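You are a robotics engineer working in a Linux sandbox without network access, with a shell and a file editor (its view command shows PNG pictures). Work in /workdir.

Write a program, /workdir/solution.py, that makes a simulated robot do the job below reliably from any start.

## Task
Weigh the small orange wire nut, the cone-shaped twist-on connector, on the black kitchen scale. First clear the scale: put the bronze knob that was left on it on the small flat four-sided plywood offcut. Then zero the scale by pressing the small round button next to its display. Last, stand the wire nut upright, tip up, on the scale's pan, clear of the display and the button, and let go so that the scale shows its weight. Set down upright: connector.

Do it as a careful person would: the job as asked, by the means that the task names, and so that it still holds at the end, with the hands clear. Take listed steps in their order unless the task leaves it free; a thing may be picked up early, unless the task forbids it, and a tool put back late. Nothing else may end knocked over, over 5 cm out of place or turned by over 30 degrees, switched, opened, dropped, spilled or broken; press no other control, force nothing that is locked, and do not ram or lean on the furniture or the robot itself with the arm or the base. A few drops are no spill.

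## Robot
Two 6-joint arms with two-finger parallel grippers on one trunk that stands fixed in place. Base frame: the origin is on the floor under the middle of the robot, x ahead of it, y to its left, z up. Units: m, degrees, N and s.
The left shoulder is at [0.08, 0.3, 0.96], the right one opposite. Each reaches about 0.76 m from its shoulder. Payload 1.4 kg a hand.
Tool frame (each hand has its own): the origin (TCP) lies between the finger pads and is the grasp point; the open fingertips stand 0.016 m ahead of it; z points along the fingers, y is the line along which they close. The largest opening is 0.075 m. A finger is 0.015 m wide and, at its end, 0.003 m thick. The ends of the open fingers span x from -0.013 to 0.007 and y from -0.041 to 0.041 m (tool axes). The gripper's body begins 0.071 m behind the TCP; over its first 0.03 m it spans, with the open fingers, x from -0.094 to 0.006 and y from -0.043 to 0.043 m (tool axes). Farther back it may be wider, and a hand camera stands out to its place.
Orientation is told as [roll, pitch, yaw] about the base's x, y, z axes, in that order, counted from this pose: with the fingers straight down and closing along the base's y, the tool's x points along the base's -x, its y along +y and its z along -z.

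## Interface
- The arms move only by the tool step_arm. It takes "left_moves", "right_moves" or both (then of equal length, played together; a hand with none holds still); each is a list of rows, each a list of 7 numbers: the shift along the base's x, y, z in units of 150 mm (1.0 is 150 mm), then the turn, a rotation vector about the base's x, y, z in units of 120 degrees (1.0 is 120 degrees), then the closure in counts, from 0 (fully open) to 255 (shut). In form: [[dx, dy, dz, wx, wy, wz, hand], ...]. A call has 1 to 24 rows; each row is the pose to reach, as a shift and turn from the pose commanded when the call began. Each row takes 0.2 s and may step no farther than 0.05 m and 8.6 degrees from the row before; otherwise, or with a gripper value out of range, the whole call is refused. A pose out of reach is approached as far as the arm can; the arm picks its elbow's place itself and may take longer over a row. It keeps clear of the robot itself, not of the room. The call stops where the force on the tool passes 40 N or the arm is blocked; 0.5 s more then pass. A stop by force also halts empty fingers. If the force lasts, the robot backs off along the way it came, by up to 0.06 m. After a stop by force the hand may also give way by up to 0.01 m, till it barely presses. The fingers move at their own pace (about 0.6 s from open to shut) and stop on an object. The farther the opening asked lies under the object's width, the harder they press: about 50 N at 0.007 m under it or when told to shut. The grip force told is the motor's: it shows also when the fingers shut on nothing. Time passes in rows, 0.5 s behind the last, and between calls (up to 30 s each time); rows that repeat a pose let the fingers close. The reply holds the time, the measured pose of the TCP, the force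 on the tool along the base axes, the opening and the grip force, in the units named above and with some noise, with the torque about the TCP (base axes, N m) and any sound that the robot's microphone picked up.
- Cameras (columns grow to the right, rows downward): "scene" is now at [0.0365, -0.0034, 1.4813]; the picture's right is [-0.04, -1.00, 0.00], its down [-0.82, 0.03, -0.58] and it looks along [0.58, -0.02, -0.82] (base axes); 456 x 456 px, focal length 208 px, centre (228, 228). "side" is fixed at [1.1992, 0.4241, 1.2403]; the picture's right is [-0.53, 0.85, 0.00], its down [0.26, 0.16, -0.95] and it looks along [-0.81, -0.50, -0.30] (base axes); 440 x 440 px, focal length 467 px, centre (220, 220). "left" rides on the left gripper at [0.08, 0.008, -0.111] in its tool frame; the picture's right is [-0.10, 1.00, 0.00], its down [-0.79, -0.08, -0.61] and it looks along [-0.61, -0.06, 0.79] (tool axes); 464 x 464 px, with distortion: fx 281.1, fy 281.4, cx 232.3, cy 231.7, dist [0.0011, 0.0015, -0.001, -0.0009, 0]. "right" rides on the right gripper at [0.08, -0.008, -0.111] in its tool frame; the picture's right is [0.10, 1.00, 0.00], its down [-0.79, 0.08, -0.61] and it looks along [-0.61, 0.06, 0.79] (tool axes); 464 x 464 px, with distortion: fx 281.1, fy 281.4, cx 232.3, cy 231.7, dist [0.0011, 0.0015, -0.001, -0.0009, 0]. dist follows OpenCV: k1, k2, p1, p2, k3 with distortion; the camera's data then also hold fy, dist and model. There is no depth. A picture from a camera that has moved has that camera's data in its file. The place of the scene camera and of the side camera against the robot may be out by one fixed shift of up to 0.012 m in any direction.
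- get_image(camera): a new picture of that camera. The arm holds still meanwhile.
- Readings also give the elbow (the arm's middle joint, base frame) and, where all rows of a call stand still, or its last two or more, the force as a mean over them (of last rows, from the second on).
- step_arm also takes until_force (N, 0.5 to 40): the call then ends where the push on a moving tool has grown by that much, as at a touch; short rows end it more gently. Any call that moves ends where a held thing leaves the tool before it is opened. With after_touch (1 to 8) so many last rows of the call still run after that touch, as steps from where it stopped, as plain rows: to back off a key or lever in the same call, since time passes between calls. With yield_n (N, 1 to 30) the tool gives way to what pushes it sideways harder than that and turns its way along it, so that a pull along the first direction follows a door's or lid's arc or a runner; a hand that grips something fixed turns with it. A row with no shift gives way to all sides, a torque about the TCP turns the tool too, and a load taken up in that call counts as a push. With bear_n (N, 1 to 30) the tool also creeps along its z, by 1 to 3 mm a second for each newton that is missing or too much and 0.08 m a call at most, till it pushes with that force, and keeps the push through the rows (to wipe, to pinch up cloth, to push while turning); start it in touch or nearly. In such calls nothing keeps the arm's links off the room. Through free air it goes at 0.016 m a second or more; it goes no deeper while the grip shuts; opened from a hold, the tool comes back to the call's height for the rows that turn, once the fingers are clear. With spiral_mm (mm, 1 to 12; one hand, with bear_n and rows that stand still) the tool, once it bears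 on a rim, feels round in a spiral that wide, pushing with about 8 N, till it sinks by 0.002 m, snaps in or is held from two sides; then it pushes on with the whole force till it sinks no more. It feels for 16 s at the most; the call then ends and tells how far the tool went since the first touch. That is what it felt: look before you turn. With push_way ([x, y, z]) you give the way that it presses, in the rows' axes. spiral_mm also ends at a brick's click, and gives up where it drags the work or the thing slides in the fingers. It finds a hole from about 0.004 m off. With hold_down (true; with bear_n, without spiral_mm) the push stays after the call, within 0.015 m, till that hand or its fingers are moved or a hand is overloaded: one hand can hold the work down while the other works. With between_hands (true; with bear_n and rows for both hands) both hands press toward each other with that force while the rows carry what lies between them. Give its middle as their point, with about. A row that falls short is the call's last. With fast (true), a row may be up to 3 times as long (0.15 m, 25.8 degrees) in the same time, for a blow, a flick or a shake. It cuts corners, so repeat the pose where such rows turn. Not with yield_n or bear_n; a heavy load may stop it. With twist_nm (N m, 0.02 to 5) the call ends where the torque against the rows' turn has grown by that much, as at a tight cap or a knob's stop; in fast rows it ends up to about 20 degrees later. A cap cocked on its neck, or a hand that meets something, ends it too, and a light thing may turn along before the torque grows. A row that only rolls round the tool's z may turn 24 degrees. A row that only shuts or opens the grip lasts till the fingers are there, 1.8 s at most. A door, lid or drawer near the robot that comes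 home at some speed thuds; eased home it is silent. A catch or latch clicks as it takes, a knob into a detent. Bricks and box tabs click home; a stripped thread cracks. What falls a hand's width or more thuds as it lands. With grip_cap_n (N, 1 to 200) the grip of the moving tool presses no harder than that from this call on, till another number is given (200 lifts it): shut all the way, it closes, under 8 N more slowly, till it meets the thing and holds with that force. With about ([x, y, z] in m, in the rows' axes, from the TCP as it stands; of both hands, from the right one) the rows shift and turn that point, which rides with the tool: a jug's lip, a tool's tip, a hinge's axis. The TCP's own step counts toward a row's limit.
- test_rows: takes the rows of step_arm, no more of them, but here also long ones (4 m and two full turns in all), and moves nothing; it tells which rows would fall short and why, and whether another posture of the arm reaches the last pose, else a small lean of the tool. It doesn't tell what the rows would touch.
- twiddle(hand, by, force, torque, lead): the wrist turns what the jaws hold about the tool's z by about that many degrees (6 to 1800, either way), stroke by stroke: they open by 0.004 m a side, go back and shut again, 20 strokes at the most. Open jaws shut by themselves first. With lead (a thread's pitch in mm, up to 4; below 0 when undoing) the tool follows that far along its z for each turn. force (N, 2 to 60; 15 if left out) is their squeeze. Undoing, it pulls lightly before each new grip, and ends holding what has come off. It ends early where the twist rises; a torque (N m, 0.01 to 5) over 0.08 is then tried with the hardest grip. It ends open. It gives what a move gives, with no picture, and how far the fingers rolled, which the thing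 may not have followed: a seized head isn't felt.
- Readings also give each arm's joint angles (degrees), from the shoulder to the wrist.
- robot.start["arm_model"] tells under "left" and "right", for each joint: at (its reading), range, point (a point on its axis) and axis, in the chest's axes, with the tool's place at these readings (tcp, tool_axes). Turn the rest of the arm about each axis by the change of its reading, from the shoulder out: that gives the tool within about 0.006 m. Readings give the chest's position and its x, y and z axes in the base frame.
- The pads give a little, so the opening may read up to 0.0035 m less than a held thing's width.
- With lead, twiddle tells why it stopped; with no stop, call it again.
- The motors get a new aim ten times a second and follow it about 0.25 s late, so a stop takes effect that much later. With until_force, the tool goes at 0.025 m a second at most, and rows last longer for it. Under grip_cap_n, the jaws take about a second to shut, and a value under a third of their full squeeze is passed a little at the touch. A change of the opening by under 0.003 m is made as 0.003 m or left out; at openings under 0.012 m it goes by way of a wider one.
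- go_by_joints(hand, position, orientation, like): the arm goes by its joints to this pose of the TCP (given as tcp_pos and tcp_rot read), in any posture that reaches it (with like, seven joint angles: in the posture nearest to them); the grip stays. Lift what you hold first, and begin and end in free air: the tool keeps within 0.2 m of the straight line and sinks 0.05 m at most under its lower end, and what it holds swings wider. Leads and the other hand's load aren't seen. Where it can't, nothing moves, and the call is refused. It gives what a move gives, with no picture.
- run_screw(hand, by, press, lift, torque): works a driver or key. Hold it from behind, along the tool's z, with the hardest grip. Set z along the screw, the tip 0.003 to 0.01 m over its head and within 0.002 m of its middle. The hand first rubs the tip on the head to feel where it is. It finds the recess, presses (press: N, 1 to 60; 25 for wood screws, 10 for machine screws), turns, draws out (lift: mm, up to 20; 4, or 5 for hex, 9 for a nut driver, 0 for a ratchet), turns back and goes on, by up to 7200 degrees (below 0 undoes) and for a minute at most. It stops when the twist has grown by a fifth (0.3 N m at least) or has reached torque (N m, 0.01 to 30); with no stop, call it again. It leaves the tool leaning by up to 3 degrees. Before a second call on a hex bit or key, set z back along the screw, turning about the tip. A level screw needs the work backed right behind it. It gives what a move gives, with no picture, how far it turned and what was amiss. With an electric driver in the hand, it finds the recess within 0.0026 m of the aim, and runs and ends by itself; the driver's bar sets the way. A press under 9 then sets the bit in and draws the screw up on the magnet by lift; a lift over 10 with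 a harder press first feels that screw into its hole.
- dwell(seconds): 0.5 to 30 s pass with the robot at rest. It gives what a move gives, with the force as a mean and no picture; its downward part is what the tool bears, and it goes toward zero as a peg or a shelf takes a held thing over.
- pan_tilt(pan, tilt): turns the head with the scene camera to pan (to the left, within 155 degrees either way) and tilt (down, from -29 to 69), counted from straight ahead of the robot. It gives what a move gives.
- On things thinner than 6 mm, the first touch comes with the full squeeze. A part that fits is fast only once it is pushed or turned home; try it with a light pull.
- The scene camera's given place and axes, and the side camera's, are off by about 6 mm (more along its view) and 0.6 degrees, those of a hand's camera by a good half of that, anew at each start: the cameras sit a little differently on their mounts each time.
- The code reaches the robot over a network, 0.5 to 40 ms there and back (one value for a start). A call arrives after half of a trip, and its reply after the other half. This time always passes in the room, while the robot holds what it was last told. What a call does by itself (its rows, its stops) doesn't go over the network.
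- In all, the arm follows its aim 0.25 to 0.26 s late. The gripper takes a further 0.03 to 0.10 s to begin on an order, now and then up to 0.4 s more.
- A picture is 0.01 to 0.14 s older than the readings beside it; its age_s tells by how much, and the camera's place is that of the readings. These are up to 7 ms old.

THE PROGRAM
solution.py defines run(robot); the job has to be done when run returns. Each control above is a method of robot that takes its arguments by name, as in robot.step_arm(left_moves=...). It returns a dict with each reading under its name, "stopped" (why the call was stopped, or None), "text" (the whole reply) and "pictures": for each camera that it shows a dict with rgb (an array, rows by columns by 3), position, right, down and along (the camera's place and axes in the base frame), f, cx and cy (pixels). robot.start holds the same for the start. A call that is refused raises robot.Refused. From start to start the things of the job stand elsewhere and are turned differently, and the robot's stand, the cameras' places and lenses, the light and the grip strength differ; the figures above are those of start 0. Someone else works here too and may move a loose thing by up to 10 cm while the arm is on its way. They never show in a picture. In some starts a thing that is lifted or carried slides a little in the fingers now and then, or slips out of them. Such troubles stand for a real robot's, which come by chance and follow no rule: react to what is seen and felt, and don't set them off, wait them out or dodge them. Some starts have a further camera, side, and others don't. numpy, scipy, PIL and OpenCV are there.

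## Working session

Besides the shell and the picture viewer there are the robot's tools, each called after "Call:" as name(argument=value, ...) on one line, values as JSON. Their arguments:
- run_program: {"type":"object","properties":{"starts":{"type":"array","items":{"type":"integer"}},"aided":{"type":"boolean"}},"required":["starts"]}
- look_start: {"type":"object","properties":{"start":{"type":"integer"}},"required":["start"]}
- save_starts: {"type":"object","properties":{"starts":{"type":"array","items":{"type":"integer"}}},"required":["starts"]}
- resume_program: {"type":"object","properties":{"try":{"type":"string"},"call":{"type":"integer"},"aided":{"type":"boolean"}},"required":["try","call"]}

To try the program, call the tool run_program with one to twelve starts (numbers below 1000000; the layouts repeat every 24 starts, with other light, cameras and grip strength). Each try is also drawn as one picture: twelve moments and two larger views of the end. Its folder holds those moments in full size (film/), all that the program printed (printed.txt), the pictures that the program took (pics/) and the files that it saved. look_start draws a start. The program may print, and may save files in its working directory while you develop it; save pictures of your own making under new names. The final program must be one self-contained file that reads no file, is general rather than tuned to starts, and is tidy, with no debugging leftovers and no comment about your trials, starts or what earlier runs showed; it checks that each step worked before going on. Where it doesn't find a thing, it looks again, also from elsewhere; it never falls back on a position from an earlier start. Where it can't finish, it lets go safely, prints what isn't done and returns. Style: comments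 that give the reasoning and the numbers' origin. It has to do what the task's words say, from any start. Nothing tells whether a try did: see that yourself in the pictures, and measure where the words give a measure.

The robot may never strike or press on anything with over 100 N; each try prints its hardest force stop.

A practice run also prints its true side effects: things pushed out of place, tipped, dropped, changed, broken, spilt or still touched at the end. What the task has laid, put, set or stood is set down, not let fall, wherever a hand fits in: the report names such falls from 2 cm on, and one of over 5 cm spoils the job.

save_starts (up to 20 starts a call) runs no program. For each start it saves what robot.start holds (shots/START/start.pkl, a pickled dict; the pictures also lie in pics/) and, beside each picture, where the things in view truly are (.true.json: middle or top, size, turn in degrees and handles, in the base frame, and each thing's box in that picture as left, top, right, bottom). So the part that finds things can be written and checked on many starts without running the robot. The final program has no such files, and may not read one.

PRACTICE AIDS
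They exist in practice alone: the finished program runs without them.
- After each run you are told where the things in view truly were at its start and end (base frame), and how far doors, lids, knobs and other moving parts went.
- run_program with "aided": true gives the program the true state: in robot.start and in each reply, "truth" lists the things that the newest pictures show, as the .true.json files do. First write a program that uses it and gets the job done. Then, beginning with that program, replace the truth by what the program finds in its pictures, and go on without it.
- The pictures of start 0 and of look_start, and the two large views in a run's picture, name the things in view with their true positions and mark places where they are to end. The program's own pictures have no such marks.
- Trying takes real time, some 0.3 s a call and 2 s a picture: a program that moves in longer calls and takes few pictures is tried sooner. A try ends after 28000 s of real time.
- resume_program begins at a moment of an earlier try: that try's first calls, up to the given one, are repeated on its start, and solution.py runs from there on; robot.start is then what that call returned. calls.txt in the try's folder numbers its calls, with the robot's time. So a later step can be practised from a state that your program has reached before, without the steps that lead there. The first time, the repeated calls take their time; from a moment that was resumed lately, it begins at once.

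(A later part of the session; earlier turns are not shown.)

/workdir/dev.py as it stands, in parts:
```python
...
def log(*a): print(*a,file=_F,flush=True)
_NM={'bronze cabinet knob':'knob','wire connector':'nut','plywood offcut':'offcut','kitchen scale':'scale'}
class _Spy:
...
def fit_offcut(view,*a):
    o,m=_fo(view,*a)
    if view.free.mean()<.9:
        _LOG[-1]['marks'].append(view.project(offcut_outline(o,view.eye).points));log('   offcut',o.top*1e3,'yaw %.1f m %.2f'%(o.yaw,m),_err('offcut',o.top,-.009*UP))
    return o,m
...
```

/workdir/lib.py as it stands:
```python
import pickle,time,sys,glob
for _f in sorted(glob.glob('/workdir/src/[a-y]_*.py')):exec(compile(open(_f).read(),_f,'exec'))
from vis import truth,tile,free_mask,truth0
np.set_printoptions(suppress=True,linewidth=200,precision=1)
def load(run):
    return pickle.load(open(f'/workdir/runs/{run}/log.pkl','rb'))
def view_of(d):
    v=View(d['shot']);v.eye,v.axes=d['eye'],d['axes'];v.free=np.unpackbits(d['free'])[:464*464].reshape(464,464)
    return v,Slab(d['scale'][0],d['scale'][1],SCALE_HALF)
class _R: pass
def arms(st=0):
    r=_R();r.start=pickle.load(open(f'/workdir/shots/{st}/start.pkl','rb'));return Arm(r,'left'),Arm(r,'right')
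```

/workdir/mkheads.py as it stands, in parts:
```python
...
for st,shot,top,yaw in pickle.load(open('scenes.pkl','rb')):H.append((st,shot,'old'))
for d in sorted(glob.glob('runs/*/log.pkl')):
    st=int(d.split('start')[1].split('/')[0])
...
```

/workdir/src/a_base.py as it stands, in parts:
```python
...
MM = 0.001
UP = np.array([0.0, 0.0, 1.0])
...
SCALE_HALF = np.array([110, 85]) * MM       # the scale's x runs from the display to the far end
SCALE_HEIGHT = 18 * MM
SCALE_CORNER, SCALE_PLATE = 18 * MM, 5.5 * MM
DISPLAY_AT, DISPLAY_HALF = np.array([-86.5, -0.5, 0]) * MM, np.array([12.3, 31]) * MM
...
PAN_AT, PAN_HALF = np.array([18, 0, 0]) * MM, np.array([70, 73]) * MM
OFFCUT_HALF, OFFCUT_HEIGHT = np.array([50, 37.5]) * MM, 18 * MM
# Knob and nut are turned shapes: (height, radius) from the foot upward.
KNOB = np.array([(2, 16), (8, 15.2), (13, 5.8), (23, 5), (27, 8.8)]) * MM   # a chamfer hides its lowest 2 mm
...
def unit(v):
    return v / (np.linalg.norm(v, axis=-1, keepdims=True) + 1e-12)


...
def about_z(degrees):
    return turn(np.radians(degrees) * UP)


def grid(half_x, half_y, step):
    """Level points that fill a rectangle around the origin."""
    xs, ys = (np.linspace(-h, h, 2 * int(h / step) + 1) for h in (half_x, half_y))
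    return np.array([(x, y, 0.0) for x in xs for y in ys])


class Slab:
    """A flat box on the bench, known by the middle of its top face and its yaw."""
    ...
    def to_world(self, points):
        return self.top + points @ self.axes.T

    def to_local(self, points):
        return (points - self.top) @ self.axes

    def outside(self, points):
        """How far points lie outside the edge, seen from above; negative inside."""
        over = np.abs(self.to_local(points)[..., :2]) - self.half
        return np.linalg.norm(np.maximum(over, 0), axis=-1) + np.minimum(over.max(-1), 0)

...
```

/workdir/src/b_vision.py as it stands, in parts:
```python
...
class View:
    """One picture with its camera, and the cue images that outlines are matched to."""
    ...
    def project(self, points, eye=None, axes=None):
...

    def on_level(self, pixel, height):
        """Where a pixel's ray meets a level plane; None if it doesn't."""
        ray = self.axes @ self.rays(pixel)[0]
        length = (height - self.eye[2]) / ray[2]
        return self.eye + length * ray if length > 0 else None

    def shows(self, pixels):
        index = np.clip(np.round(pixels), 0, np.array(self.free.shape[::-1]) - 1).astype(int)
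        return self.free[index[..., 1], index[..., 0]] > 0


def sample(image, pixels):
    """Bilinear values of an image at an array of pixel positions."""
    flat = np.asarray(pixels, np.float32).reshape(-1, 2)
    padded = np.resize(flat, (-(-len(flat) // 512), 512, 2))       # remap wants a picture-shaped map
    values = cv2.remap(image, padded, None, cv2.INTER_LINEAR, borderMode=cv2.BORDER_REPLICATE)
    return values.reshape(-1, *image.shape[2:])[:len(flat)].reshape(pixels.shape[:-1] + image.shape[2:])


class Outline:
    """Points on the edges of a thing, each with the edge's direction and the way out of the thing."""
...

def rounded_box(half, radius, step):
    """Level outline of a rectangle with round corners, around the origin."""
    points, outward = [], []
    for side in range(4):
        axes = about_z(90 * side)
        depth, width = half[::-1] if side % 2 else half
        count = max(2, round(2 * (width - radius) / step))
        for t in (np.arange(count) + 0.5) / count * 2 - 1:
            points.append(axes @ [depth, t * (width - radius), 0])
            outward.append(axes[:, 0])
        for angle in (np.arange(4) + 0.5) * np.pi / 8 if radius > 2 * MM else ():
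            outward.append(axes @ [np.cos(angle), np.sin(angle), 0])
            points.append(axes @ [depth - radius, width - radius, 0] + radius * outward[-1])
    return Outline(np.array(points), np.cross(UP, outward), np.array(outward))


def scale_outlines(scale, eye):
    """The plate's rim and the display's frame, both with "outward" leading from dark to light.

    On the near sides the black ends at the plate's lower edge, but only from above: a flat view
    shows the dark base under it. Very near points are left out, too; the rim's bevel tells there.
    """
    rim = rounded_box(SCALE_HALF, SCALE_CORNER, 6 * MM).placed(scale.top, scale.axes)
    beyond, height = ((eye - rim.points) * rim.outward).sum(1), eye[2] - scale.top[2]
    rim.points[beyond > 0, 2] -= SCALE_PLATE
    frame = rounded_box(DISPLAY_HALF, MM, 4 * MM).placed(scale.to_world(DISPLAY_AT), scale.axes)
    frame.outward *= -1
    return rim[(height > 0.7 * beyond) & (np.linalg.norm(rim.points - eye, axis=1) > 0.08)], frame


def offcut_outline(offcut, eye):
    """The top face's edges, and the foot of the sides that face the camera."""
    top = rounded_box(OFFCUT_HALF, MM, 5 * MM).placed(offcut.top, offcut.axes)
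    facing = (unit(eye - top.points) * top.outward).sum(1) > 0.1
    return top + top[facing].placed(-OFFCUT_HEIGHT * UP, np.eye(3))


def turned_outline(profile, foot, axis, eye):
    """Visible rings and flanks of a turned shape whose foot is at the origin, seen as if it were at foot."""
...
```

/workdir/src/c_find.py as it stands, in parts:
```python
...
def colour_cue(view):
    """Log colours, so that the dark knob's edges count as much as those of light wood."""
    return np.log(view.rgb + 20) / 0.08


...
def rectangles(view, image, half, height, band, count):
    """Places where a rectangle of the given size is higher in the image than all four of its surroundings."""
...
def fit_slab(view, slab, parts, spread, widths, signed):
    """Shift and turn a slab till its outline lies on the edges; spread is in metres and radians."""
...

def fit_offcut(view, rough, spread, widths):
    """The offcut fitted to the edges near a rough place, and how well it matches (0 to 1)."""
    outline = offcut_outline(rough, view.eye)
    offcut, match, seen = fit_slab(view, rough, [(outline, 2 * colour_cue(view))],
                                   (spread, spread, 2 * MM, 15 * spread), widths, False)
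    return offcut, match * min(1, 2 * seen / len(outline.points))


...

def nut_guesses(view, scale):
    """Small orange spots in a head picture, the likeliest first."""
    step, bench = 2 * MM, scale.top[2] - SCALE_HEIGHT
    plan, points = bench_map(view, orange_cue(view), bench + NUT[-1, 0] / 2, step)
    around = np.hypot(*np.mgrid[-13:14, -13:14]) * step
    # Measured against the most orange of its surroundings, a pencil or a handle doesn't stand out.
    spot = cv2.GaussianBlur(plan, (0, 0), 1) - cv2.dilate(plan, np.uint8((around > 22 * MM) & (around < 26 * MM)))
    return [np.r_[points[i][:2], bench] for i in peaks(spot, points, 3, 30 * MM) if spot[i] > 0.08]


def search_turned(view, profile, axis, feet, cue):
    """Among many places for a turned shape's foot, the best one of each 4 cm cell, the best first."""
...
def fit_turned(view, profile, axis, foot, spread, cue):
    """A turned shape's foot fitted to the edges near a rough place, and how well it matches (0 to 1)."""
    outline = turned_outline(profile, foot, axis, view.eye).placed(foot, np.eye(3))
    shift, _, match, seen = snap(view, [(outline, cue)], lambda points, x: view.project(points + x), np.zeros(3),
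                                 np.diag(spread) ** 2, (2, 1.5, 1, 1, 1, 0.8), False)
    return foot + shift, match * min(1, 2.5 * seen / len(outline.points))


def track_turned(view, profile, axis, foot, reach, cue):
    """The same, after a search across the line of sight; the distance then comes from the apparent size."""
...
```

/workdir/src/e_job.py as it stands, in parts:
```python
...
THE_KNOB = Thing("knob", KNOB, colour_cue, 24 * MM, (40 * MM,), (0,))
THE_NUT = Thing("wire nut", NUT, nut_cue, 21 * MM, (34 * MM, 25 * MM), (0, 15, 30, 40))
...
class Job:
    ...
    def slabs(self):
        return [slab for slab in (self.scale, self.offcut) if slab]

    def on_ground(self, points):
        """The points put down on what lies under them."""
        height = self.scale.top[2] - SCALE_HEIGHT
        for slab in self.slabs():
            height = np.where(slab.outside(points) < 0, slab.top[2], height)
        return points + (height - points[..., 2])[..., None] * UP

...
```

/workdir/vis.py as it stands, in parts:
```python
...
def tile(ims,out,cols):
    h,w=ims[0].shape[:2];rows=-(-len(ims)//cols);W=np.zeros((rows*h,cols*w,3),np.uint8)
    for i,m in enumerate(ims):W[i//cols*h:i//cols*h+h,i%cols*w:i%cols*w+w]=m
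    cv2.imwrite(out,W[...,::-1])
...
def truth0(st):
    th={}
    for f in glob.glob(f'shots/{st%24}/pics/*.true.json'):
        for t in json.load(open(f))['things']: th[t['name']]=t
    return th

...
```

View /workdir/v/m.png

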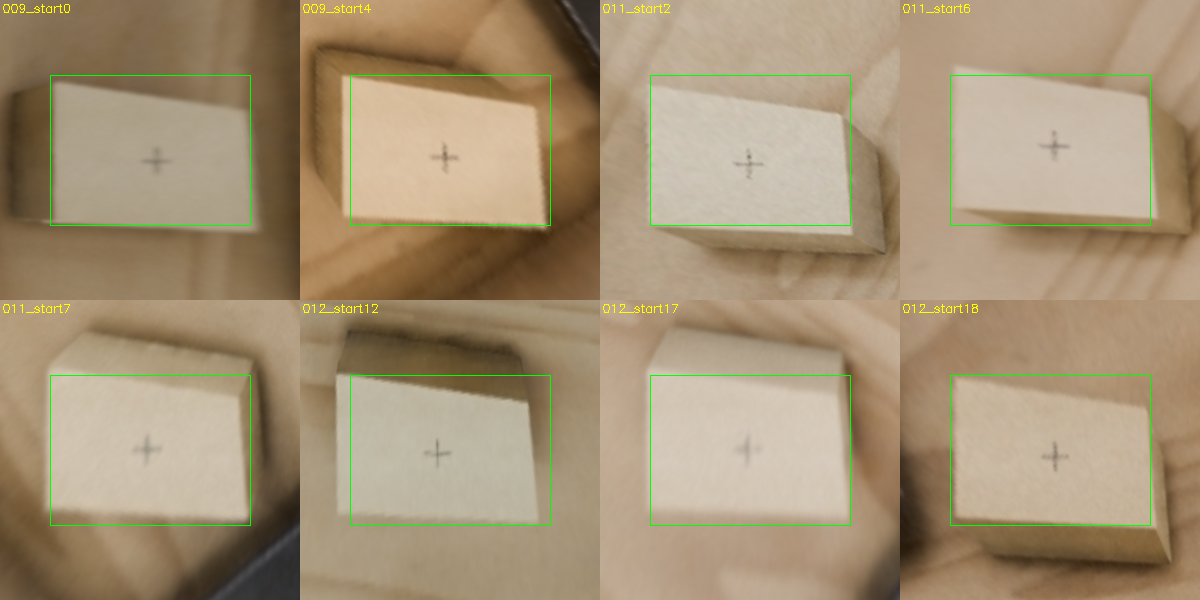

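```bash
cd /workdir && cp -r src src_v1 && python - <<'E'
import re
def sub(f,a,b):
    s=open(f).read();assert s.count(a)==1,(f,a,s.count(a));open(f,'w').write(s.replace(a,b))
sub('src/a_base.py','''OFFCUT_HALF, OFFCUT_HEIGHT = np.array([50, 37.5]) * MM, 18 * MM
''','''OFFCUT_CORNERS = np.array([(50, -35, 0), (46, 25, 0), (-50, 39, 0), (-50, -30, 0)]) * MM    # from its pencil cross
OFFCUT_HALF, OFFCUT_HEIGHT = np.array([49, 32.5]) * MM, 18 * MM     # the rectangle that comes nearest
''')
s=open('src/b_vision.py').read()
a=s.index('def rounded_box');b=s.index('def scale_outlines')
s=s[:a]+'''def four_sided(corners, step, radius=0.0):
    """Level outline through four corners (counter-clockwise), grown by a radius that rounds them."""
    points, outward = [], []
    for start, end in zip(corners, np.roll(corners, -1, axis=0)):
        normal, count = np.cross(unit(end - start), UP), round(np.linalg.norm(end - start) / step)
        for share in (np.arange(count) + 0.5) / count:
            outward.append(normal)
            points.append(start + share * (end - start) + radius * normal)
        for angle in (np.arange(4) + 0.5) * 90 / 4 if radius else ():
            outward.append(about_z(angle) @ normal)
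            points.append(end + radius * outward[-1])
    return Outline(np.array(points), np.cross(UP, outward), np.array(outward))


def rectangle(half, step, radius=0.0):
    return four_sided(np.array([(1, -1, 0), (1, 1, 0), (-1, 1, 0), (-1, -1, 0)]) * np.r_[half - radius, 0], step, radius)


'''+s[b:]
s=s.replace('rounded_box(SCALE_HALF, SCALE_CORNER, 6 * MM)','rectangle(SCALE_HALF, 6 * MM, SCALE_CORNER)').replace('rounded_box(DISPLAY_HALF, MM, 4 * MM)','rectangle(DISPLAY_HALF, 4 * MM)').replace('rounded_box(OFFCUT_HALF, MM, 5 * MM)','four_sided(OFFCUT_CORNERS, 5 * MM)')
a=s.index('    def on_level');b=s.index('    def shows')
s=s[:a]+s[b:]
open('src/b_vision.py','w').write(s)
E
grep -n "rounded_box\|on_level" src/*.py dev.py
cat > t21.py <<'E'
from lib import *
H=pickle.load(open('heads.pkl','rb'))
for st,shot,top,yaw,src in H[int(sys.argv[1]):int(sys.argv[2])]:
    t=truth0(st);view=View(shot);scale=Slab(top,yaw,SCALE_HALF);p=np.array(t['plywood offcut']['centre'])-t['kitchen scale']['centre']+top
    pale=np.log(view.rgb[...,1]+10);row=[];T=None;t0=time.time()
    for k,(contrast,rough) in enumerate(rectangles(view,pale,OFFCUT_HALF,top[2],8*MM,30)):
        o,m=max((fit_offcut(view,Slab(rough.top,rough.yaw+a,OFFCUT_HALF),5*MM,(1,1,.7,.7)) for a in(0,180)),key=lambda f:f[1])
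        mot=sample(pale,view.project(o.to_world(grid(*(OFFCUT_HALF-8*MM),4*MM)))).std()
        s=m+.5*min(contrast,.3)-max(0,mot-.08)
        if np.linalg.norm((o.top-p)[:2])<.025:T=T or 'rank %d c %.2f m %.2f mot %.2f s %.2f err %s dyaw %.1f'%(k,contrast,m,mot,s,(o.top-p)*1e3,(o.yaw-t['plywood offcut']['yaw']+180)%360-180)
        elif scale.outside(o.top)>0:row.append((round(s,2),round(float(contrast),2),round(m,2),round(float(mot),2)))
    print(st,src,T,'| false',[tuple(map(float,r)) for r in sorted(row)[::-1][:1]],'%.1fs'%(time.time()-t0))
E
python t21.py 40 66
```

```text
0 old rank 0 c 0.38 m 0.79 mot 0.01 s 0.94 err [-1.  -4.5  0.2] dyaw -0.8 | false [(0.47, 0.11, 0.41, 0.05)] 2.8s
3 old rank 0 c 0.27 m 0.61 mot 0.01 s 0.75 err [ 5.  -5.  -0.2] dyaw -1.5 | false [(0.44, 0.11, 0.38, 0.06)] 2.7s
7 old rank 0 c 0.30 m 0.52 mot 0.02 s 0.67 err [ 6.8 -2.9  0.2] dyaw 171.9 | false [(0.51, 0.19, 0.41, 0.08)] 2.7s
13 old rank 0 c 0.43 m 0.85 mot 0.02 s 1.00 err [ 2.  -0.7  0.4] dyaw -1.4 | false [(0.47, 0.16, 0.47, 0.16)] 2.7s
18 old rank 2 c 0.23 m 0.65 mot 0.01 s 0.76 err [-0.9 -0.6  0.1] dyaw -3.5 | false [(0.5, 0.14, 0.43, 0.08)] 2.7s
0 009 rank 1 c 0.38 m 0.79 mot 0.01 s 0.94 err [-0.3 -4.5  0.2] dyaw -1.3 | false [(0.47, 0.34, 0.32, 0.06)] 2.0s
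1 009 rank 4 c 0.21 m 0.64 mot 0.01 s 0.75 err [ 1.3 -3.6 -0.2] dyaw -0.6 | false [(0.5, 0.08, 0.46, 0.07)] 2.0s
4 009 rank 1 c 0.40 m 0.73 mot 0.02 s 0.88 err [ 3.1 -2.3  0.4] dyaw -0.8 | false [(0.53, 0.11, 0.49, 0.09)] 2.0s
2 011 rank 12 c 0.16 m 0.63 mot 0.01 s 0.71 err [ 4.1 -3.  -0.1] dyaw -4.3 | false [(0.38, 0.1, 0.33, 0.07)] 2.4s
3 011 rank 4 c 0.28 m 0.63 mot 0.01 s 0.76 err [ 4.7 -4.5 -0.1] dyaw -1.6 | false [(0.45, 0.11, 0.4, 0.05)] 2.5s
5 011 rank 5 c 0.20 m 0.67 mot 0.02 s 0.77 err [ 0.2 -3.6 -0. ] dyaw -1.6 | false [(0.43, 0.11, 0.37, 0.03)] 2.5s
6 011 rank 7 c 0.20 m 0.68 mot 0.01 s 0.78 err [-0.5 -1.6 -0. ] dyaw -0.7 | false [(0.48, 0.1, 0.46, 0.12)] 2.6s
7 011 rank 1 c 0.31 m 0.56 mot 0.02 s 0.71 err [ 6.8 -1.1  0.1] dyaw -3.6 | false [(0.44, 0.13, 0.43, 0.13)] 2.6s
8 011 rank 4 c 0.22 m 0.54 mot 0.01 s 0.65 err [ 1.7 -1.4  0. ] dyaw -3.6 | false [(0.51, 0.11, 0.46, 0.05)] 2.6s
10 012 rank 1 c 0.37 m 0.76 mot 0.02 s 0.91 err [ 1.2 -1.4  0.3] dyaw -0.2 | false [(0.43, 0.11, 0.45, 0.15)] 2.6s
11 012 rank 2 c 0.27 m 0.68 mot 0.01 s 0.81 err [-3.1 -3.6  0.1] dyaw -1.1 | false [(0.48, 0.1, 0.44, 0.1)] 2.6s
12 012 rank 5 c 0.22 m 0.64 mot 0.01 s 0.75 err [ 2.5 -2.4 -0.2] dyaw -4.1 | false [(0.43, 0.09, 0.39, 0.05)] 2.6s
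13 012 rank 0 c 0.45 m 0.83 mot 0.02 s 0.98 err [ 3.1 -1.   0.3] dyaw -1.6 | false [(0.37, 0.23, 0.28, 0.1)] 2.6s
14 012 rank 10 c 0.18 m 0.68 mot 0.01 s 0.77 err [-0.8 -1.2 -0.1] dyaw 0.1 | false [(0.52, 0.1, 0.52, 0.13)] 2.6s
15 012 rank 6 c 0.18 m 0.61 mot 0.01 s 0.70 err [ 1.5  0.2 -0.3] dyaw -0.5 | false [(0.47, 0.09, 0.42, 0.06)] 2.5s
16 012 rank 0 c 0.41 m 0.74 mot 0.03 s 0.89 err [ 0.5 -3.6  0.3] dyaw -2.2 | false [(0.42, 0.1, 0.38, 0.09)] 2.5s
17 012 rank 9 c 0.17 m 0.68 mot 0.01 s 0.77 err [ 4.2 -3.   0.2] dyaw -1.3 | false [(0.41, 0.15, 0.34, 0.06)] 2.5s
18 012 rank 6 c 0.23 m 0.63 mot 0.01 s 0.75 err [-0.4 -0.7  0. ] dyaw -3.7 | false [(0.49, 0.11, 0.44, 0.07)] 2.6s
19 012 rank 5 c 0.24 m 0.75 mot 0.01 s 0.87 err [-0.3 -2.9  0.1] dyaw -1.6 | false [(0.44, 0.1, 0.38, 0.07)] 2.6s
20 012 rank 0 c 0.42 m 0.80 mot 0.03 s 0.95 err [-1.  -3.4  0.2] dyaw -2.7 | false [(0.48, 0.41, 0.33, 0.02)] 2.6s
9 012 rank 5 c 0.21 m 0.58 mot 0.01 s 0.68 err [ 0.6 -1.4 -0.1] dyaw -5.5 | false [(0.45, 0.09, 0.4, 0.07)] 2.7s
```

```bash
cd /workdir && python - <<'E'
s=open('src/c_find.py').read()
a=s.index('def fit_offcut');b=s.index('def nut_guesses')
s=s[:a]+'''def fit_offcut(view, rough, shifts, widths):
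    """The offcut fitted to the edges near a rough place, and how well it matches (0 to 1).

    The fit is begun at each of the shifts and both ways round, as the shape is nearly a rectangle.
    """
    fits, cue = [], 2 * colour_cue(view)
    for shift, yaw in product(shifts, (rough.yaw, rough.yaw + 180)):
        start = Slab(rough.top + shift, yaw, OFFCUT_HALF)
        outline = offcut_outline(start, view.eye)
        offcut, match, seen = fit_slab(view, start, [(outline, cue)], (6 * MM, 6 * MM, 2 * MM, 0.1), widths, False)
        fits.append((offcut, match * min(1, 2 * seen / len(outline.points))))
    return max(fits, key=lambda fit: fit[1])


def track_offcut(view, rough):
    """The same for a hand picture, in which the offcut may lie some 2 cm from where it is expected."""
    return fit_offcut(view, rough, grid(12 * MM, 12 * MM, 12 * MM), (6, 4, 3, 2, 1.5, 1, 1, 1))


def offcut_guesses(view, scale):
    """Pale, plain patches of the offcut's shape in a head picture, the likeliest first."""
    pale, guesses = np.log(view.rgb[..., 1] + 10), []
    for contrast, rough in rectangles(view, pale, OFFCUT_HALF, scale.top[2] - SCALE_HEIGHT + OFFCUT_HEIGHT, 8 * MM, 30):
        # The plywood's face varies by 3 % at most, the bench's grain by more.
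        mottle = sample(pale, view.project(rough.to_world(grid(*(OFFCUT_HALF - 10 * MM), 4 * MM)))).std()
        if scale.outside(rough.top) > 0 and mottle < 0.1:
            offcut, match = fit_offcut(view, rough, np.zeros((1, 3)), (1, 1, 0.7, 0.7))
            guesses.append((match + 0.5 * min(contrast, 0.3) - 3 * mottle, offcut))
    return [offcut for score, offcut in sorted(guesses, key=lambda guess: -guess[0])[:3] if score > 0.35]


'''+s[b:]
open('src/c_find.py','w').write(s)
E
cat > t23.py <<'E'
from lib import *
H=pickle.load(open('heads.pkl','rb'));G={}
for st,shot,top,yaw,src in H:
    t=truth0(st);view=View(shot);scale=Slab(top,yaw,SCALE_HALF);p=np.array(t['plywood offcut']['centre'])-t['kitchen scale']['centre']+top
    g=offcut_guesses(view,scale);e=[int(np.linalg.norm((o.top-p)[:2])*1e3) for o in g];print(st,src,e,end=' | ')
    if src!='old':G[src+'_start%d'%st]=g[0]
print()
for run,g in G.items():
    st=int(run.split('start')[1]);t=truth0(st);L=[x for x in load(run) if x['cam']=='right'][1:];out=[]
    for i,d in enumerate(L):
        v,sc=view_of(d)
        if (sc.top!=view_of(L[0])[1].top).any():break
        if i and v.shows(v.project(g.top+grid(.04,.03,.01))).mean()<.3:continue
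        t0=time.time();o,m=track_offcut(v,g);e=sc.to_local(o.top)-(np.array(t['plywood offcut']['centre'])-t['kitchen scale']['centre'])
        out.append('%d:%.2f/%.0f/%.0f'%(d['n'],m,np.linalg.norm(e[:2])*1e3,(o.yaw-t['plywood offcut']['yaw']+180)%360-180))
    print(run,*out[:1],*out[1:][-6:])
E
python t23.py
```

```text
0 old [3] | 1 old [4] | 2 old [230] | 3 old [6, 580] | 4 old [5] | 5 old [2, 219, 356] | 6 old [0] | 7 old [4, 384, 589] | 8 old [2, 343] | 9 old [1, 103] | 10 old [2] | 11 old [3] | 12 old [3, 757] | 13 old [3] | 14 old [] | 15 old [1] | 16 old [4, 110] | 17 old [5] | 18 old [1] | 19 old [3] | 20 old [3, 320, 675] | 21 old [4] | 22 old [6] | 23 old [378] | 24 old [6, 781] | 25 old [2, 416] | 26 old [] | 27 old [6] | 28 old [3] | 29 old [4] | 30 old [2] | 31 old [0, 236] | 32 old [2, 145] | 33 old [1] | 34 old [2, 117] | 35 old [5, 96] | 36 old [3, 743] | 37 old [0, 219] | 38 old [] | 39 old [0, 314] | 0 old [4] | 3 old [6] | 7 old [7, 860] | 13 old [2] | 18 old [1] | 0 009 [4] | 1 009 [3] | 4 009 [3] | 2 011 [4] | 3 011 [6] | 5 011 [3, 521] | 6 011 [1] | 7 011 [6] | 8 011 [2, 283, 342] | 10 012 [1] | 11 012 [4] | 12 012 [3, 420] | 13 012 [3] | 14 012 [1] | 15 012 [1] | 16 012 [3] | 17 012 [5] | 18 012 [0] | 19 012 [2] | 20 012 [3, 981] | 9 012 [1, 911] | 
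009_start0 10:0.84/7/-0 39:0.84/7/0 43:0.73/7/0 47:0.78/7/-0
009_start1 10:0.74/4/-1 30:0.68/3/-1 36:0.67/4/-1 40:0.71/3/-1
009_start4 10:0.79/7/-1 29:0.55/5/-0 35:0.51/6/0 39:0.73/5/-0 41:0.76/4/0 44:0.65/4/2 48:0.62/8/0
011_start2 10:0.82/8/0 26:0.71/3/0 31:0.62/2/-0 35:0.79/10/-0
011_start3 10:0.82/9/-1 25:0.67/10/-1 30:0.73/10/-1 34:0.80/8/-1
011_start5 10:0.81/3/-1 54:0.69/4/-1 59:0.66/3/-1 63:0.75/2/-0
011_start6 10:0.75/4/-1 29:0.49/3/-175 33:0.53/7/-1 37:0.71/5/-0
011_start7 10:0.78/2/-1 32:0.62/4/-0 36:0.72/1/-1 38:0.72/2/-1 43:0.54/23/-3 47:0.68/1/-1 49:0.68/1/-0
011_start8 10:0.84/4/0 38:0.60/6/-1 43:0.56/4/-0 47:0.80/3/0
012_start10 10:0.78/4/1 31:0.85/5/2 38:0.71/6/1
012_start11 10:0.82/5/0 47:0.50/5/-1 55:0.76/3/-0
012_start12 10:0.78/7/-1
012_start13 10:0.75/7/-1 39:0.79/5/-1 52:0.65/1/-176 60:0.73/2/-0 62:0.74/7/-1 65:0.66/11/-1 67:0.68/12/-1
012_start14
012_start15 10:0.81/2/-0 25:0.66/1/-1 33:0.76/2/-0
012_start16 10:0.79/5/-1 12:0.78/3/-1 25:0.67/6/-1 33:0.75/4/-1 35:0.76/4/-1 38:0.77/3/-2 41:0.75/7/-3
012_start17 10:0.78/3/1 12:0.70/5/-174
012_start18 10:0.82/4/-0 33:0.67/6/-0 41:0.78/5/-0 46:0.61/5/-0
012_start19 10:0.82/6/-0 56:0.71/4/0 64:0.76/4/-0
012_start20 10:0.76/10/-1 32:0.72/12/-1 41:0.63/13/-1 43:0.66/6/-1
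012_start9 10:0.82/5/-1 26:0.42/13/-2 34:0.77/3/-0
```

```bash
cd /workdir && cat > mkspots.py <<'E'
from lib import *
import re
out=[]
for f in sorted(glob.glob('runs/*/log.pkl')):
    run=f.split('/')[1]
    if int(run[:3])<9:continue
    st=int(run.split('start')[1]);t0=truth0(st)
    for d in load(run):
        for kind,name,foot,axis,m in d['fits']:
            if kind!='spot':continue
            T={t['name']:t for t in d['truth'] or []};t=T.get({'knob':'bronze cabinet knob','nut':'wire connector'}[name])
            if t is None:print('no truth',run,d['n'],name,m);continue
            sc=Slab(*d['scale'],SCALE_HALF);S=np.array(t0['kitchen scale']['centre'])+[0,0,.009]
            true=sc.to_world(np.array(t['centre'])-S-[0,0,t['size'][2]/2]);oc=sc.to_world(np.array(t0['plywood offcut']['centre'])-S+[0,0,.009])
            out.append(dict(run=run,name=name,true=true,tilt=t['tilt'],offcut=(oc,t0['plywood offcut']['yaw']),found=foot,m=m,d={k:d[k] for k in('n','shot','eye','axes','free','scale')}))
pickle.dump(out,open('spots.pkl','wb'));print(len(out))
ims=[]
for o in out:
    if o['name']!='knob':continue
    v,sc=view_of(o['d']);u=v.project(o['true']+.012*UP);M=np.array([[-1.3,0,50+1.3*u[0]],[0,-1.3,50+1.3*u[1]]])
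    im=cv2.warpAffine(o['d']['shot']['rgb'],M,(100,100),flags=cv2.INTER_CUBIC);cv2.putText(im,'%s %.2f'%(o['run'].split('start')[1],o['m']),(2,12),0,.4,(255,255,0));ims.append(im)
tile(ims,'v/m.png',12)
E
python mkspots.py
```

```text
93
```

View /workdir/v/m.png

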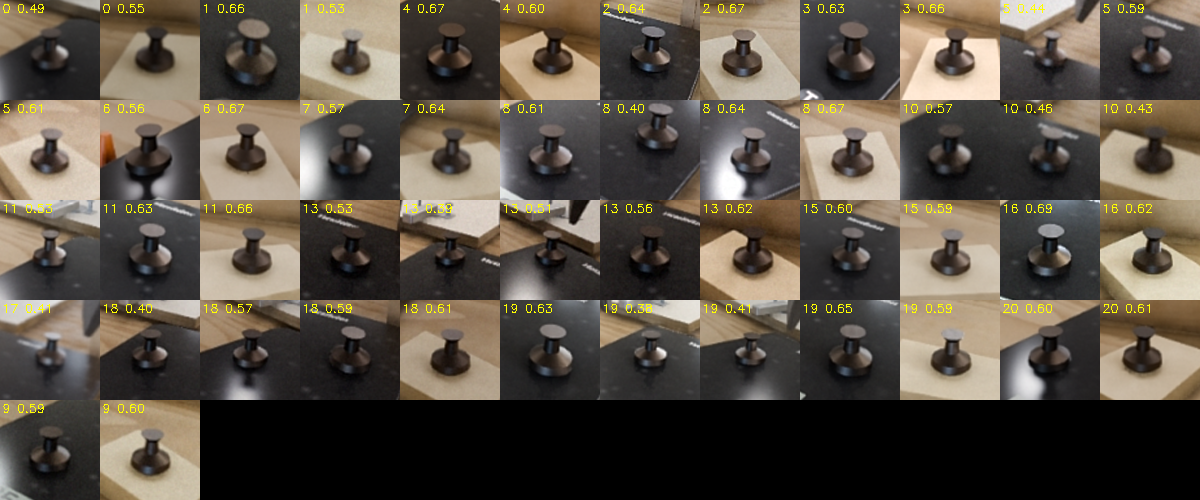

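```bash
cd /workdir && cat > t24.py <<'E'
from lib import *
O=pickle.load(open('spots.pkl','rb'));job=Job.__new__(Job);res={'knob':[],'nut':[]};F=[]
for o in O:
    v,job.scale=view_of(o['d']);job.offcut=Slab(*o['offcut'],OFFCUT_HALF);thing=THE_KNOB if o['name']=='knob' else THE_NUT
    around=job.scale.top if o['name']=='knob' and job.scale.outside(o['true'])<0 else o['true'];radius=.135
    feet=around+grid(radius,radius,2*MM);feet=job.on_ground(feet[np.linalg.norm(feet-around,axis=1)<=radius]);cue=thing.cue(v)
    rough=search_turned(v,thing.profile,UP,feet,1.5*cv2.GaussianBlur(cue,(0,0),1))
    fits=[fit_turned(v,thing.profile,UP,f,(5*MM,5*MM,3*MM),cue) for f in rough[:8]]
    e=[np.linalg.norm(f[0]-o['true']) for f in fits]
    T=max([(f[1],-k) for k,(f,x) in enumerate(zip(fits,e)) if x<.02],default=(0,0));Fa=max([(f[1],k) for k,(f,x) in enumerate(zip(fits,e)) if x>=.03],default=(0,0))
    res[o['name']].append('%s/%d %.2f(%d) %.2f'%(o['run'].split('start')[1],o['d']['n'],T[0],-T[1],Fa[0]))
    if Fa[0]>.3:F.append((o,fits[Fa[1]],thing))
for k in res:print(k,' | '.join(res[k]))
ims=[]
for o,(foot,m),thing in F:
    v,sc=view_of(o['d']);u=v.project(foot+.012*UP);M=np.array([[-1.5,0,60+1.5*u[0]],[0,-1.5,60+1.5*u[1]]])
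    im=cv2.warpAffine(o['d']['shot']['rgb'],M,(120,120),flags=cv2.INTER_CUBIC);cv2.putText(im,'%s %s %.2f'%(o['name'][0],o['run'].split('start')[1],m),(2,12),0,.4,(255,255,0))
    for p in v.project(foot+turned_outline(thing.profile,foot,UP,v.eye).points[::2])@M[:,:2].T+M[:,2]:cv2.circle(im,tuple(np.round(p).astype(int)),0,(0,255,0),-1)
    ims.append(im)
tile(ims,'v/m.png',10)
E
python t24.py
```

```text
knob 0/12 0.49(1) 0.36 | 0/47 0.55(0) 0.28 | 1/12 0.66(0) 0.36 | 1/40 0.50(0) 0.37 | 4/12 0.67(0) 0.34 | 4/39 0.58(0) 0.37 | 2/12 0.64(0) 0.31 | 2/35 0.67(0) 0.27 | 3/12 0.63(0) 0.32 | 3/34 0.66(0) 0.32 | 5/12 0.44(2) 0.33 | 5/34 0.59(0) 0.30 | 5/63 0.59(0) 0.38 | 6/12 0.56(0) 0.42 | 6/37 0.67(0) 0.39 | 7/12 0.57(0) 0.33 | 7/36 0.63(1) 0.49 | 8/12 0.61(0) 0.28 | 8/18 0.40(1) 0.37 | 8/20 0.64(0) 0.30 | 8/47 0.66(0) 0.30 | 10/12 0.57(0) 0.33 | 10/18 0.46(0) 0.36 | 10/38 0.43(0) 0.50 | 11/12 0.53(0) 0.42 | 11/26 0.63(0) 0.33 | 11/55 0.60(0) 0.43 | 13/12 0.53(0) 0.36 | 13/18 0.39(1) 0.38 | 13/20 0.51(0) 0.37 | 13/39 0.56(0) 0.36 | 13/60 0.61(0) 0.36 | 15/12 0.60(0) 0.32 | 15/33 0.58(0) 0.46 | 16/12 0.69(0) 0.32 | 16/33 0.61(0) 0.36 | 17/12 0.41(1) 0.36 | 18/12 0.40(0) 0.37 | 18/14 0.57(0) 0.40 | 18/20 0.59(0) 0.35 | 18/41 0.61(0) 0.37 | 19/12 0.63(0) 0.37 | 19/18 0.38(0) 0.35 | 19/20 0.43(7) 0.40 | 19/40 0.65(0) 0.37 | 19/64 0.56(2) 0.47 | 20/12 0.60(0) 0.35 | 20/43 0.61(0) 0.27 | 9/12 0.59(0) 0.35 | 9/34 0.59(0) 0.25
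nut 0/67 0.57(0) 0.21 | 0/90 0.00(0) 0.40 | 0/96 0.53(0) 0.19 | 1/59 0.74(0) 0.22 | 1/65 0.77(0) 0.14 | 1/86 0.00(0) 0.47 | 1/88 0.61(0) 0.26 | 1/90 0.56(0) 0.19 | 4/59 0.71(1) 0.22 | 4/67 0.75(0) 0.30 | 4/75 0.71(0) 0.30 | 4/102 0.71(0) 0.29 | 2/54 0.54(0) 0.18 | 2/77 0.43(0) 0.21 | 3/56 0.77(0) 0.27 | 3/79 0.72(1) 0.23 | 5/87 0.56(0) 0.26 | 5/114 0.54(0) 0.25 | 6/60 0.51(0) 0.22 | 6/82 0.47(0) 0.21 | 7/59 0.57(0) 0.31 | 7/82 0.55(0) 0.33 | 7/109 0.48(0) 0.27 | 10/56 0.76(0) 0.20 | 10/78 0.63(0) 0.20 | 11/74 0.41(0) 0.16 | 11/94 0.39(1) 0.23 | 11/96 0.53(1) 0.19 | 13/77 0.77(0) 0.19 | 13/98 0.68(0) 0.23 | 15/60 0.75(0) 0.18 | 15/81 0.66(0) 0.31 | 16/52 0.76(0) 0.24 | 16/58 0.77(0) 0.24 | 16/77 0.57(0) 0.19 | 18/58 0.56(0) 0.19 | 18/80 0.53(0) 0.22 | 19/85 0.49(0) 0.17 | 19/106 0.40(0) 0.33 | 20/63 0.78(0) 0.20 | 20/84 0.72(0) 0.26 | 9/58 0.79(0) 0.28 | 9/83 0.69(0) 0.28
```

View /workdir/v/m.png

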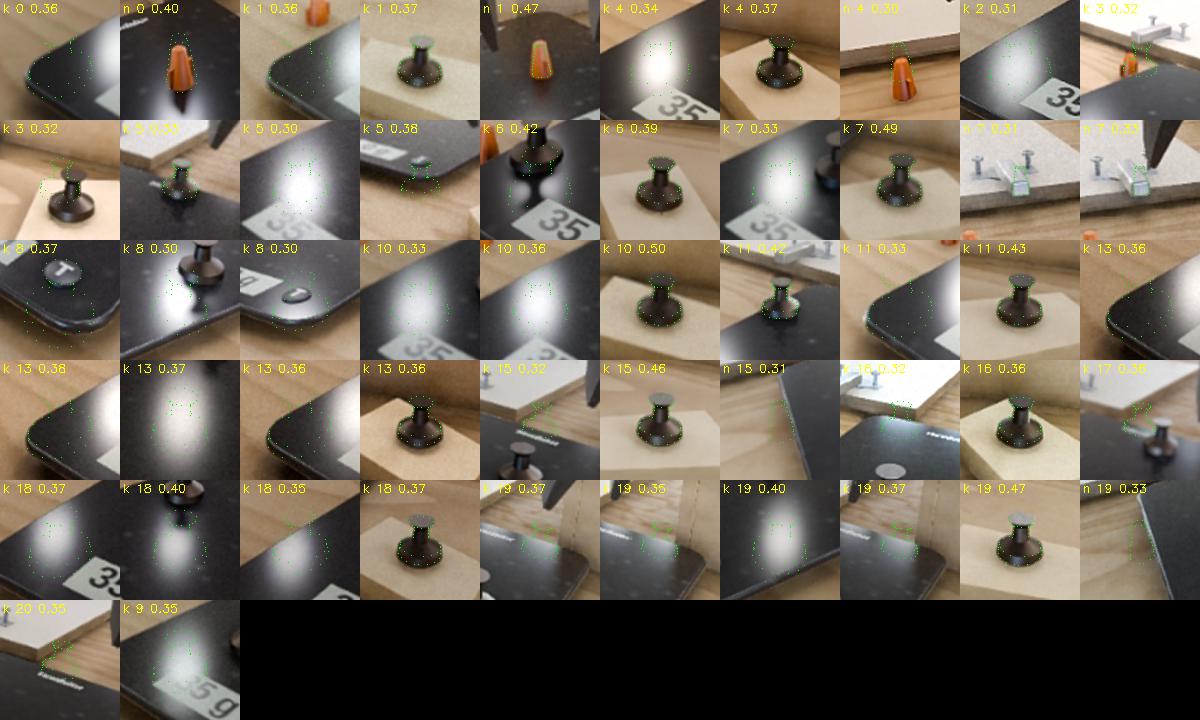

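```bash
cd /workdir && cat > t24.py <<'E'
from lib import *
O=pickle.load(open('spots.pkl','rb'));job=Job.__new__(Job)
def hp(c,s):return c-cv2.GaussianBlur(c,(0,0),s)
def base(v,off=20):return np.log(v.rgb+off)/.08
def gh(v,s):
    c=base(v);return hp(c,s)
def medhp(v,k):
    m=cv2.medianBlur(np.clip(v.rgb,0,255).astype(np.uint8),k).astype(np.float32);return (np.log(v.rgb+20)-np.log(m+20))/.08
C={'base':base,'hp3x1.5':lambda v:1.5*gh(v,3),'hp2x2':lambda v:2*gh(v,2),'hp3x2.5':lambda v:2.5*gh(v,3),'hp5x1.5':lambda v:1.5*gh(v,5)}
for cn in sys.argv[1:]:
  R=[]
  for o in O:
    if o['name']!='knob':continue
    v,job.scale=view_of(o['d']);job.offcut=Slab(*o['offcut'],OFFCUT_HALF);thing=THE_KNOB
    around=job.scale.top if job.scale.outside(o['true'])<0 else o['true'];radius=.135
    feet=around+grid(radius,radius,2*MM);feet=job.on_ground(feet[np.linalg.norm(feet-around,axis=1)<=radius]);cue=C[cn](v)
    for s in job.slabs():
        cross=feet+(v.eye-feet)*((s.top[2]-feet[:,2])/(v.eye[2]-feet[:,2]))[:,None]
        feet=feet[(s.outside(feet)<0)|((s.outside(cross)>0)&(s.outside(feet)>thing.profile[0,1]))]
    rough=search_turned(v,thing.profile,UP,feet,1.5*cv2.GaussianBlur(cue,(0,0),1))
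    fits=[fit_turned(v,thing.profile,UP,f,(5*MM,5*MM,3*MM),cue) for f in rough[:8]]
    e=[np.linalg.norm(f[0]-o['true']) for f in fits]
    T=max([(f[1],-k) for k,(f,x) in enumerate(zip(fits,e)) if x<.02],default=(0,0));Fa=max([(f[1],k) for k,(f,x) in enumerate(zip(fits,e)) if x>=.03],default=(0,0))
    R.append((T[0],-T[1],Fa[0],o['run'].split('start')[1]+'/%d'%o['d']['n']))
  print(cn,'true',' '.join('%.2f'%r[0] for r in sorted(R)[:8]),'med %.2f'%np.median([r[0] for r in R]),'false',' '.join('%.2f'%r[2] for r in sorted(R,key=lambda r:-r[2])[:6]),'med %.2f'%np.median([r[2] for r in R]),'margin',' '.join('%s %.2f'%(r[3],r[0]-r[2]) for r in sorted(R,key=lambda r:r[0]-r[2])[:5]),'rank',max(r[1] for r in R),flush=True)
E
export OMP_NUM_THREADS=1; (python t24.py base hp3x1.5 hp2x2 & python t24.py hp3x2.5 hp5x1.5; wait)
```

```text
hp3x2.5 true 0.37 0.44 0.48 0.48 0.49 0.49 0.50 0.54 med 0.60 false 0.41 0.40 0.39 0.38 0.38 0.38 med 0.33 margin 8/18 0.03 13/18 0.03 5/12 0.13 10/18 0.16 17/12 0.16 rank 1
base true 0.38 0.39 0.40 0.40 0.41 0.43 0.43 0.44 med 0.59 false 0.42 0.40 0.40 0.38 0.37 0.37 med 0.33 margin 13/18 0.02 18/12 0.02 8/18 0.02 19/20 0.03 19/18 0.04 rank 7
hp5x1.5 true 0.38 0.45 0.48 0.48 0.48 0.50 0.50 0.52 med 0.60 false 0.37 0.37 0.36 0.35 0.34 0.34 med 0.31 margin 8/18 0.05 13/18 0.11 17/12 0.14 5/12 0.17 10/18 0.19 rank 2
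hp3x1.5 true 0.34 0.43 0.46 0.47 0.47 0.47 0.50 0.53 med 0.58 false 0.38 0.37 0.37 0.35 0.35 0.35 med 0.30 margin 8/18 0.01 13/18 0.05 5/12 0.16 17/12 0.17 10/18 0.18 rank 2
hp2x2 true 0.31 0.44 0.45 0.46 0.47 0.47 0.49 0.52 med 0.56 false 0.39 0.38 0.37 0.36 0.36 0.35 med 0.31 margin 8/18 0.02 5/12 0.13 13/18 0.14 5/34 0.18 13/20 0.18 rank 3
```

```bash
cd /workdir && cat > t25.py <<'E'
from lib import *
def kc(v):
    c=colour_cue(v);return 1.5*(c-cv2.GaussianBlur(c,(0,0),5))
R=[]
for f in sorted(glob.glob('runs/*/log.pkl')):
    run=f.split('/')[1]
    if int(run[:3])<11:continue
    for d in load(run):
        for kind,name,foot,axis,m in d['fits']:
            if kind=='track' and name=='knob':
                v,sc=view_of(d);f2,m2=track_turned(v,KNOB,axis,foot+[.003,.003,0],12*MM,kc(v));R.append((m,m2,np.linalg.norm(f2-foot)*1e3,run[4:],d['n']))
for r in sorted(R)[:16]:print('%.2f %.2f %.1f %s %d'%r,end=' | ')
a=np.array([r[:3] for r in R if r[0]>.35]);print();print(len(a),'%.2f %.2f'%tuple(np.median(a,0)[:2]),np.sort(a[:,1])[:5]*100,np.sort(a[:,2])[-8:])
E
python t25.py; cat runs/01[12]*/dev.txt | grep "^look" | sed 's/.* m \([0-9.]*\) n \([0-9]*\).*/\1 \2/' | sort -n | head -30 | tr '\n' '|'; python -c "
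from lib import *
l,r=arms();print(l.limits,r.limits,l.rest)"
```

```text
0.15 0.16 6.2 start8 15 | 0.16 0.21 3.3 start11 20 | 0.19 0.28 11.3 start13 15 | 0.21 0.23 4.8 start18 17 | 0.21 0.25 14.8 start19 15 | 0.22 0.18 4.2 start10 15 | 0.28 0.48 8.8 start5 54 | 0.32 0.38 2.3 start5 51 | 0.40 0.45 4.3 start16 25 | 0.44 0.47 1.4 start10 23 | 0.45 0.52 0.5 start8 30 | 0.45 0.48 1.4 start5 47 | 0.45 0.48 1.6 start15 25 | 0.45 0.49 1.1 start5 43 | 0.46 0.56 1.9 start15 23 | 0.47 0.57 3.0 start16 15 | 
83 0.57 0.58 [43.8 44.9 45.3 47.1 47.8] [3.  3.1 3.3 3.8 4.1 4.3 5.1 5.5]
0.00 0|0.00 0|0.00 0|0.00 0|0.00 0|0.00 0|0.00 0|0.00 0|0.00 0|0.00 0|0.00 0|0.04 14|0.06 25|0.08 28|0.08 30|0.08 32|0.08 36|0.10 33|0.12 24|0.14 25|0.15 11|0.15 17|0.15 30|0.16 11|0.17 21|0.17 24|0.18 11|0.18 11|0.18 133|0.18 18|[[-145.  -85.   31.  -85.    5. -115.]
 [ 170.  115.  172.   85.  175.  115.]] [[-145.  -85.   31.  -85.    5. -115.]
 [ 170.  115.  172.   85.  175.  115.]] [ 0.3 26.6 93.2 59.8 90.5 -0.2]
```

```bash
cd /workdir && cat runs/0{09,11,12}*/dev.txt | grep "^look" | sed 's/.* m \([0-9.]*\) n \([0-9]*\).*/\1 \2/' | awk '$2>50' | sort -n | head -24 | tr '\n' '|'; echo; cat > moves.py <<'E'
import re,glob,numpy as np,sys
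for d in sorted(glob.glob('runs/*/dev.txt')):
    if int(d[5:8])<int(sys.argv[1]):continue
    last={}
    for l in open(d):
        m=re.match(r'  TRUTH (\d+) (\w+) \[(.*)\] tilt (\S+)',l)
        if m:
            p=np.array(m[3].split(),float);o=last.get(m[2]);last[m[2]]=p
            if o is not None and np.linalg.norm(p-o)>30 and abs(p[2]-o[2])<2 and state in('pick','drag_knob','survey','plan'):print(d[5:-8],m[1],m[2],o[:2],'->',p[:2],'r %.0f -> %.0f'%tuple(np.hypot(q[0]-80,abs(q[1])-300) for q in(o,p)),state)
        if l.startswith('== '):state=l.split()[1]
E
python moves.py 9; python -c "
from lib import *
for s in range(24):
    t=truth0(s);n=t['wire connector']['centre'];k=t['bronze cabinet knob']['centre'];print(s,'%.0f'%(1e3*np.hypot(n[0]-.08,n[1]-.3)),'%.0f'%(1e3*np.hypot(k[0]-.08,abs(k[1])-.3)),end=' | ')"
```

```text
0.01 161|0.13 114|0.18 133|0.20 104|0.22 152|0.23 80|0.24 51|0.29 52|0.31 53|0.31 58|0.32 157|0.33 75|0.35 71|0.36 51|0.36 54|0.36 79|0.38 101|0.39 67|0.39 68|0.40 53|0.40 63|0.40 69|0.41 102|0.41 56|
009_start1 61 nut [616. 125.] -> [541. 161.] r 564 -> 481 pick
009_start4 61 nut [738. 182.] -> [749. 245.] r 668 -> 671 pick
011_start8 14 knob [617.  40.] -> [655.   3.] r 597 -> 647 pick
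012_start10 14 knob [631.  12.] -> [684. -18.] r 622 -> 667 pick
012_start11 18 knob [682.  68.] -> [645. -24.] r 645 -> 629 drag_knob
012_start13 14 knob [678. -37.] -> [719.  46.] r 653 -> 688 pick
012_start13 32 knob [719.  46.] -> [652. -10.] r 688 -> 641 drag_knob
012_start16 54 nut [699.  97.] -> [626. 102.] r 651 -> 581 pick
012_start18 16 knob [673.  -8.] -> [671. -93.] r 661 -> 626 pick
012_start19 14 knob [623.   7.] -> [678.  79.] r 617 -> 638 pick
012_start19 33 knob [678.  79.] -> [621.  15.] r 638 -> 611 drag_knob
0 622 632 | 1 564 579 | 2 591 626 | 3 657 585 | 4 668 617 | 5 645 707 | 6 552 569 | 7 638 593 | 8 634 597 | 9 622 590 | 10 578 622 | 11 593 645 | 12 553 615 | 13 570 653 | 14 644 633 | 15 579 642 | 16 651 576 | 17 714 739 | 18 546 661 | 19 500 617 | 20 497 574 | 21 546 631 | 22 573 630 | 23 553 645 | 
```

```bash
cd /workdir && grep "^look" runs/0{09,11,12}*/dev.txt | awk '{for(i=1;i<=NF;i++){if($i=="m")m=$(i+1);if($i=="n")n=$(i+1)} if(n>70&&m<0.45)print}' | sed 's/runs.//;s/.dev.txt:look//;s/  */ /g;s/corr.*\] m/ m/'
```

```text
009_start0 90 l tcp [ 541.8 66.9 1042.2]  m 0.01 n 161 gap 33.8
009_start1 70 l tcp [545.6 169.8 914.6]  m 0.36 n 79 gap 35.2
009_start1 72 l tcp [545.3 169.6 902.9]  m 0.23 n 80 gap 35.2
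009_start1 75 l tcp [545.8 169.6 928.3]  m 0.43 n 84 gap 12.0
009_start1 82 l tcp [642.9 5.6 922.6]  m 0.13 n 114 gap 12.0
009_start1 86 l tcp [ 526.3 65.2 1010.3]  m 0.22 n 152 gap 34.0
009_start4 98 l tcp [668.7 16.2 930.1]  m 0.33 n 75 gap 8.3
011_start3 75 l tcp [674.6 102.9 905.7]  m 0.43 n 85 gap 10.9
011_start5 39 r tcp [669.3 32. 932.4]  m 0.44 n 74 gap 38.9
011_start5 47 r tcp [672.3 33. 922.6]  m 0.35 n 71 gap 38.9
011_start5 51 r tcp [670.5 29.8 934.3]  m 0.44 n 72 gap 16.2
011_start5 54 r tcp [ 513.1 -129.9 938.2]  m 0.41 n 102 gap 16.2
011_start5 59 r tcp [ 522.1 -129.2 920.8]  m 0.38 n 101 gap 16.2
011_start5 110 l tcp [675.4 60.8 922.9]  m 0.41 n 74 gap 9.6
011_start7 43 r tcp [554.7 -10.9 936.8]  m 0.18 n 133 gap 0.0
011_start8 15 r tcp [592.5 40.5 969.1]  m 0.43 n 125 gap 40.0
011_start8 18 r tcp [ 509.7 -23.2 1021.9]  m 0.32 n 157 gap 40.0
011_start8 36 r tcp [641.2 3.7 942.8]  m 0.44 n 71 gap 15.7
012_start10 69 l tcp [639.4 36.5 931.8]  m 0.20 n 104 gap 10.0
```

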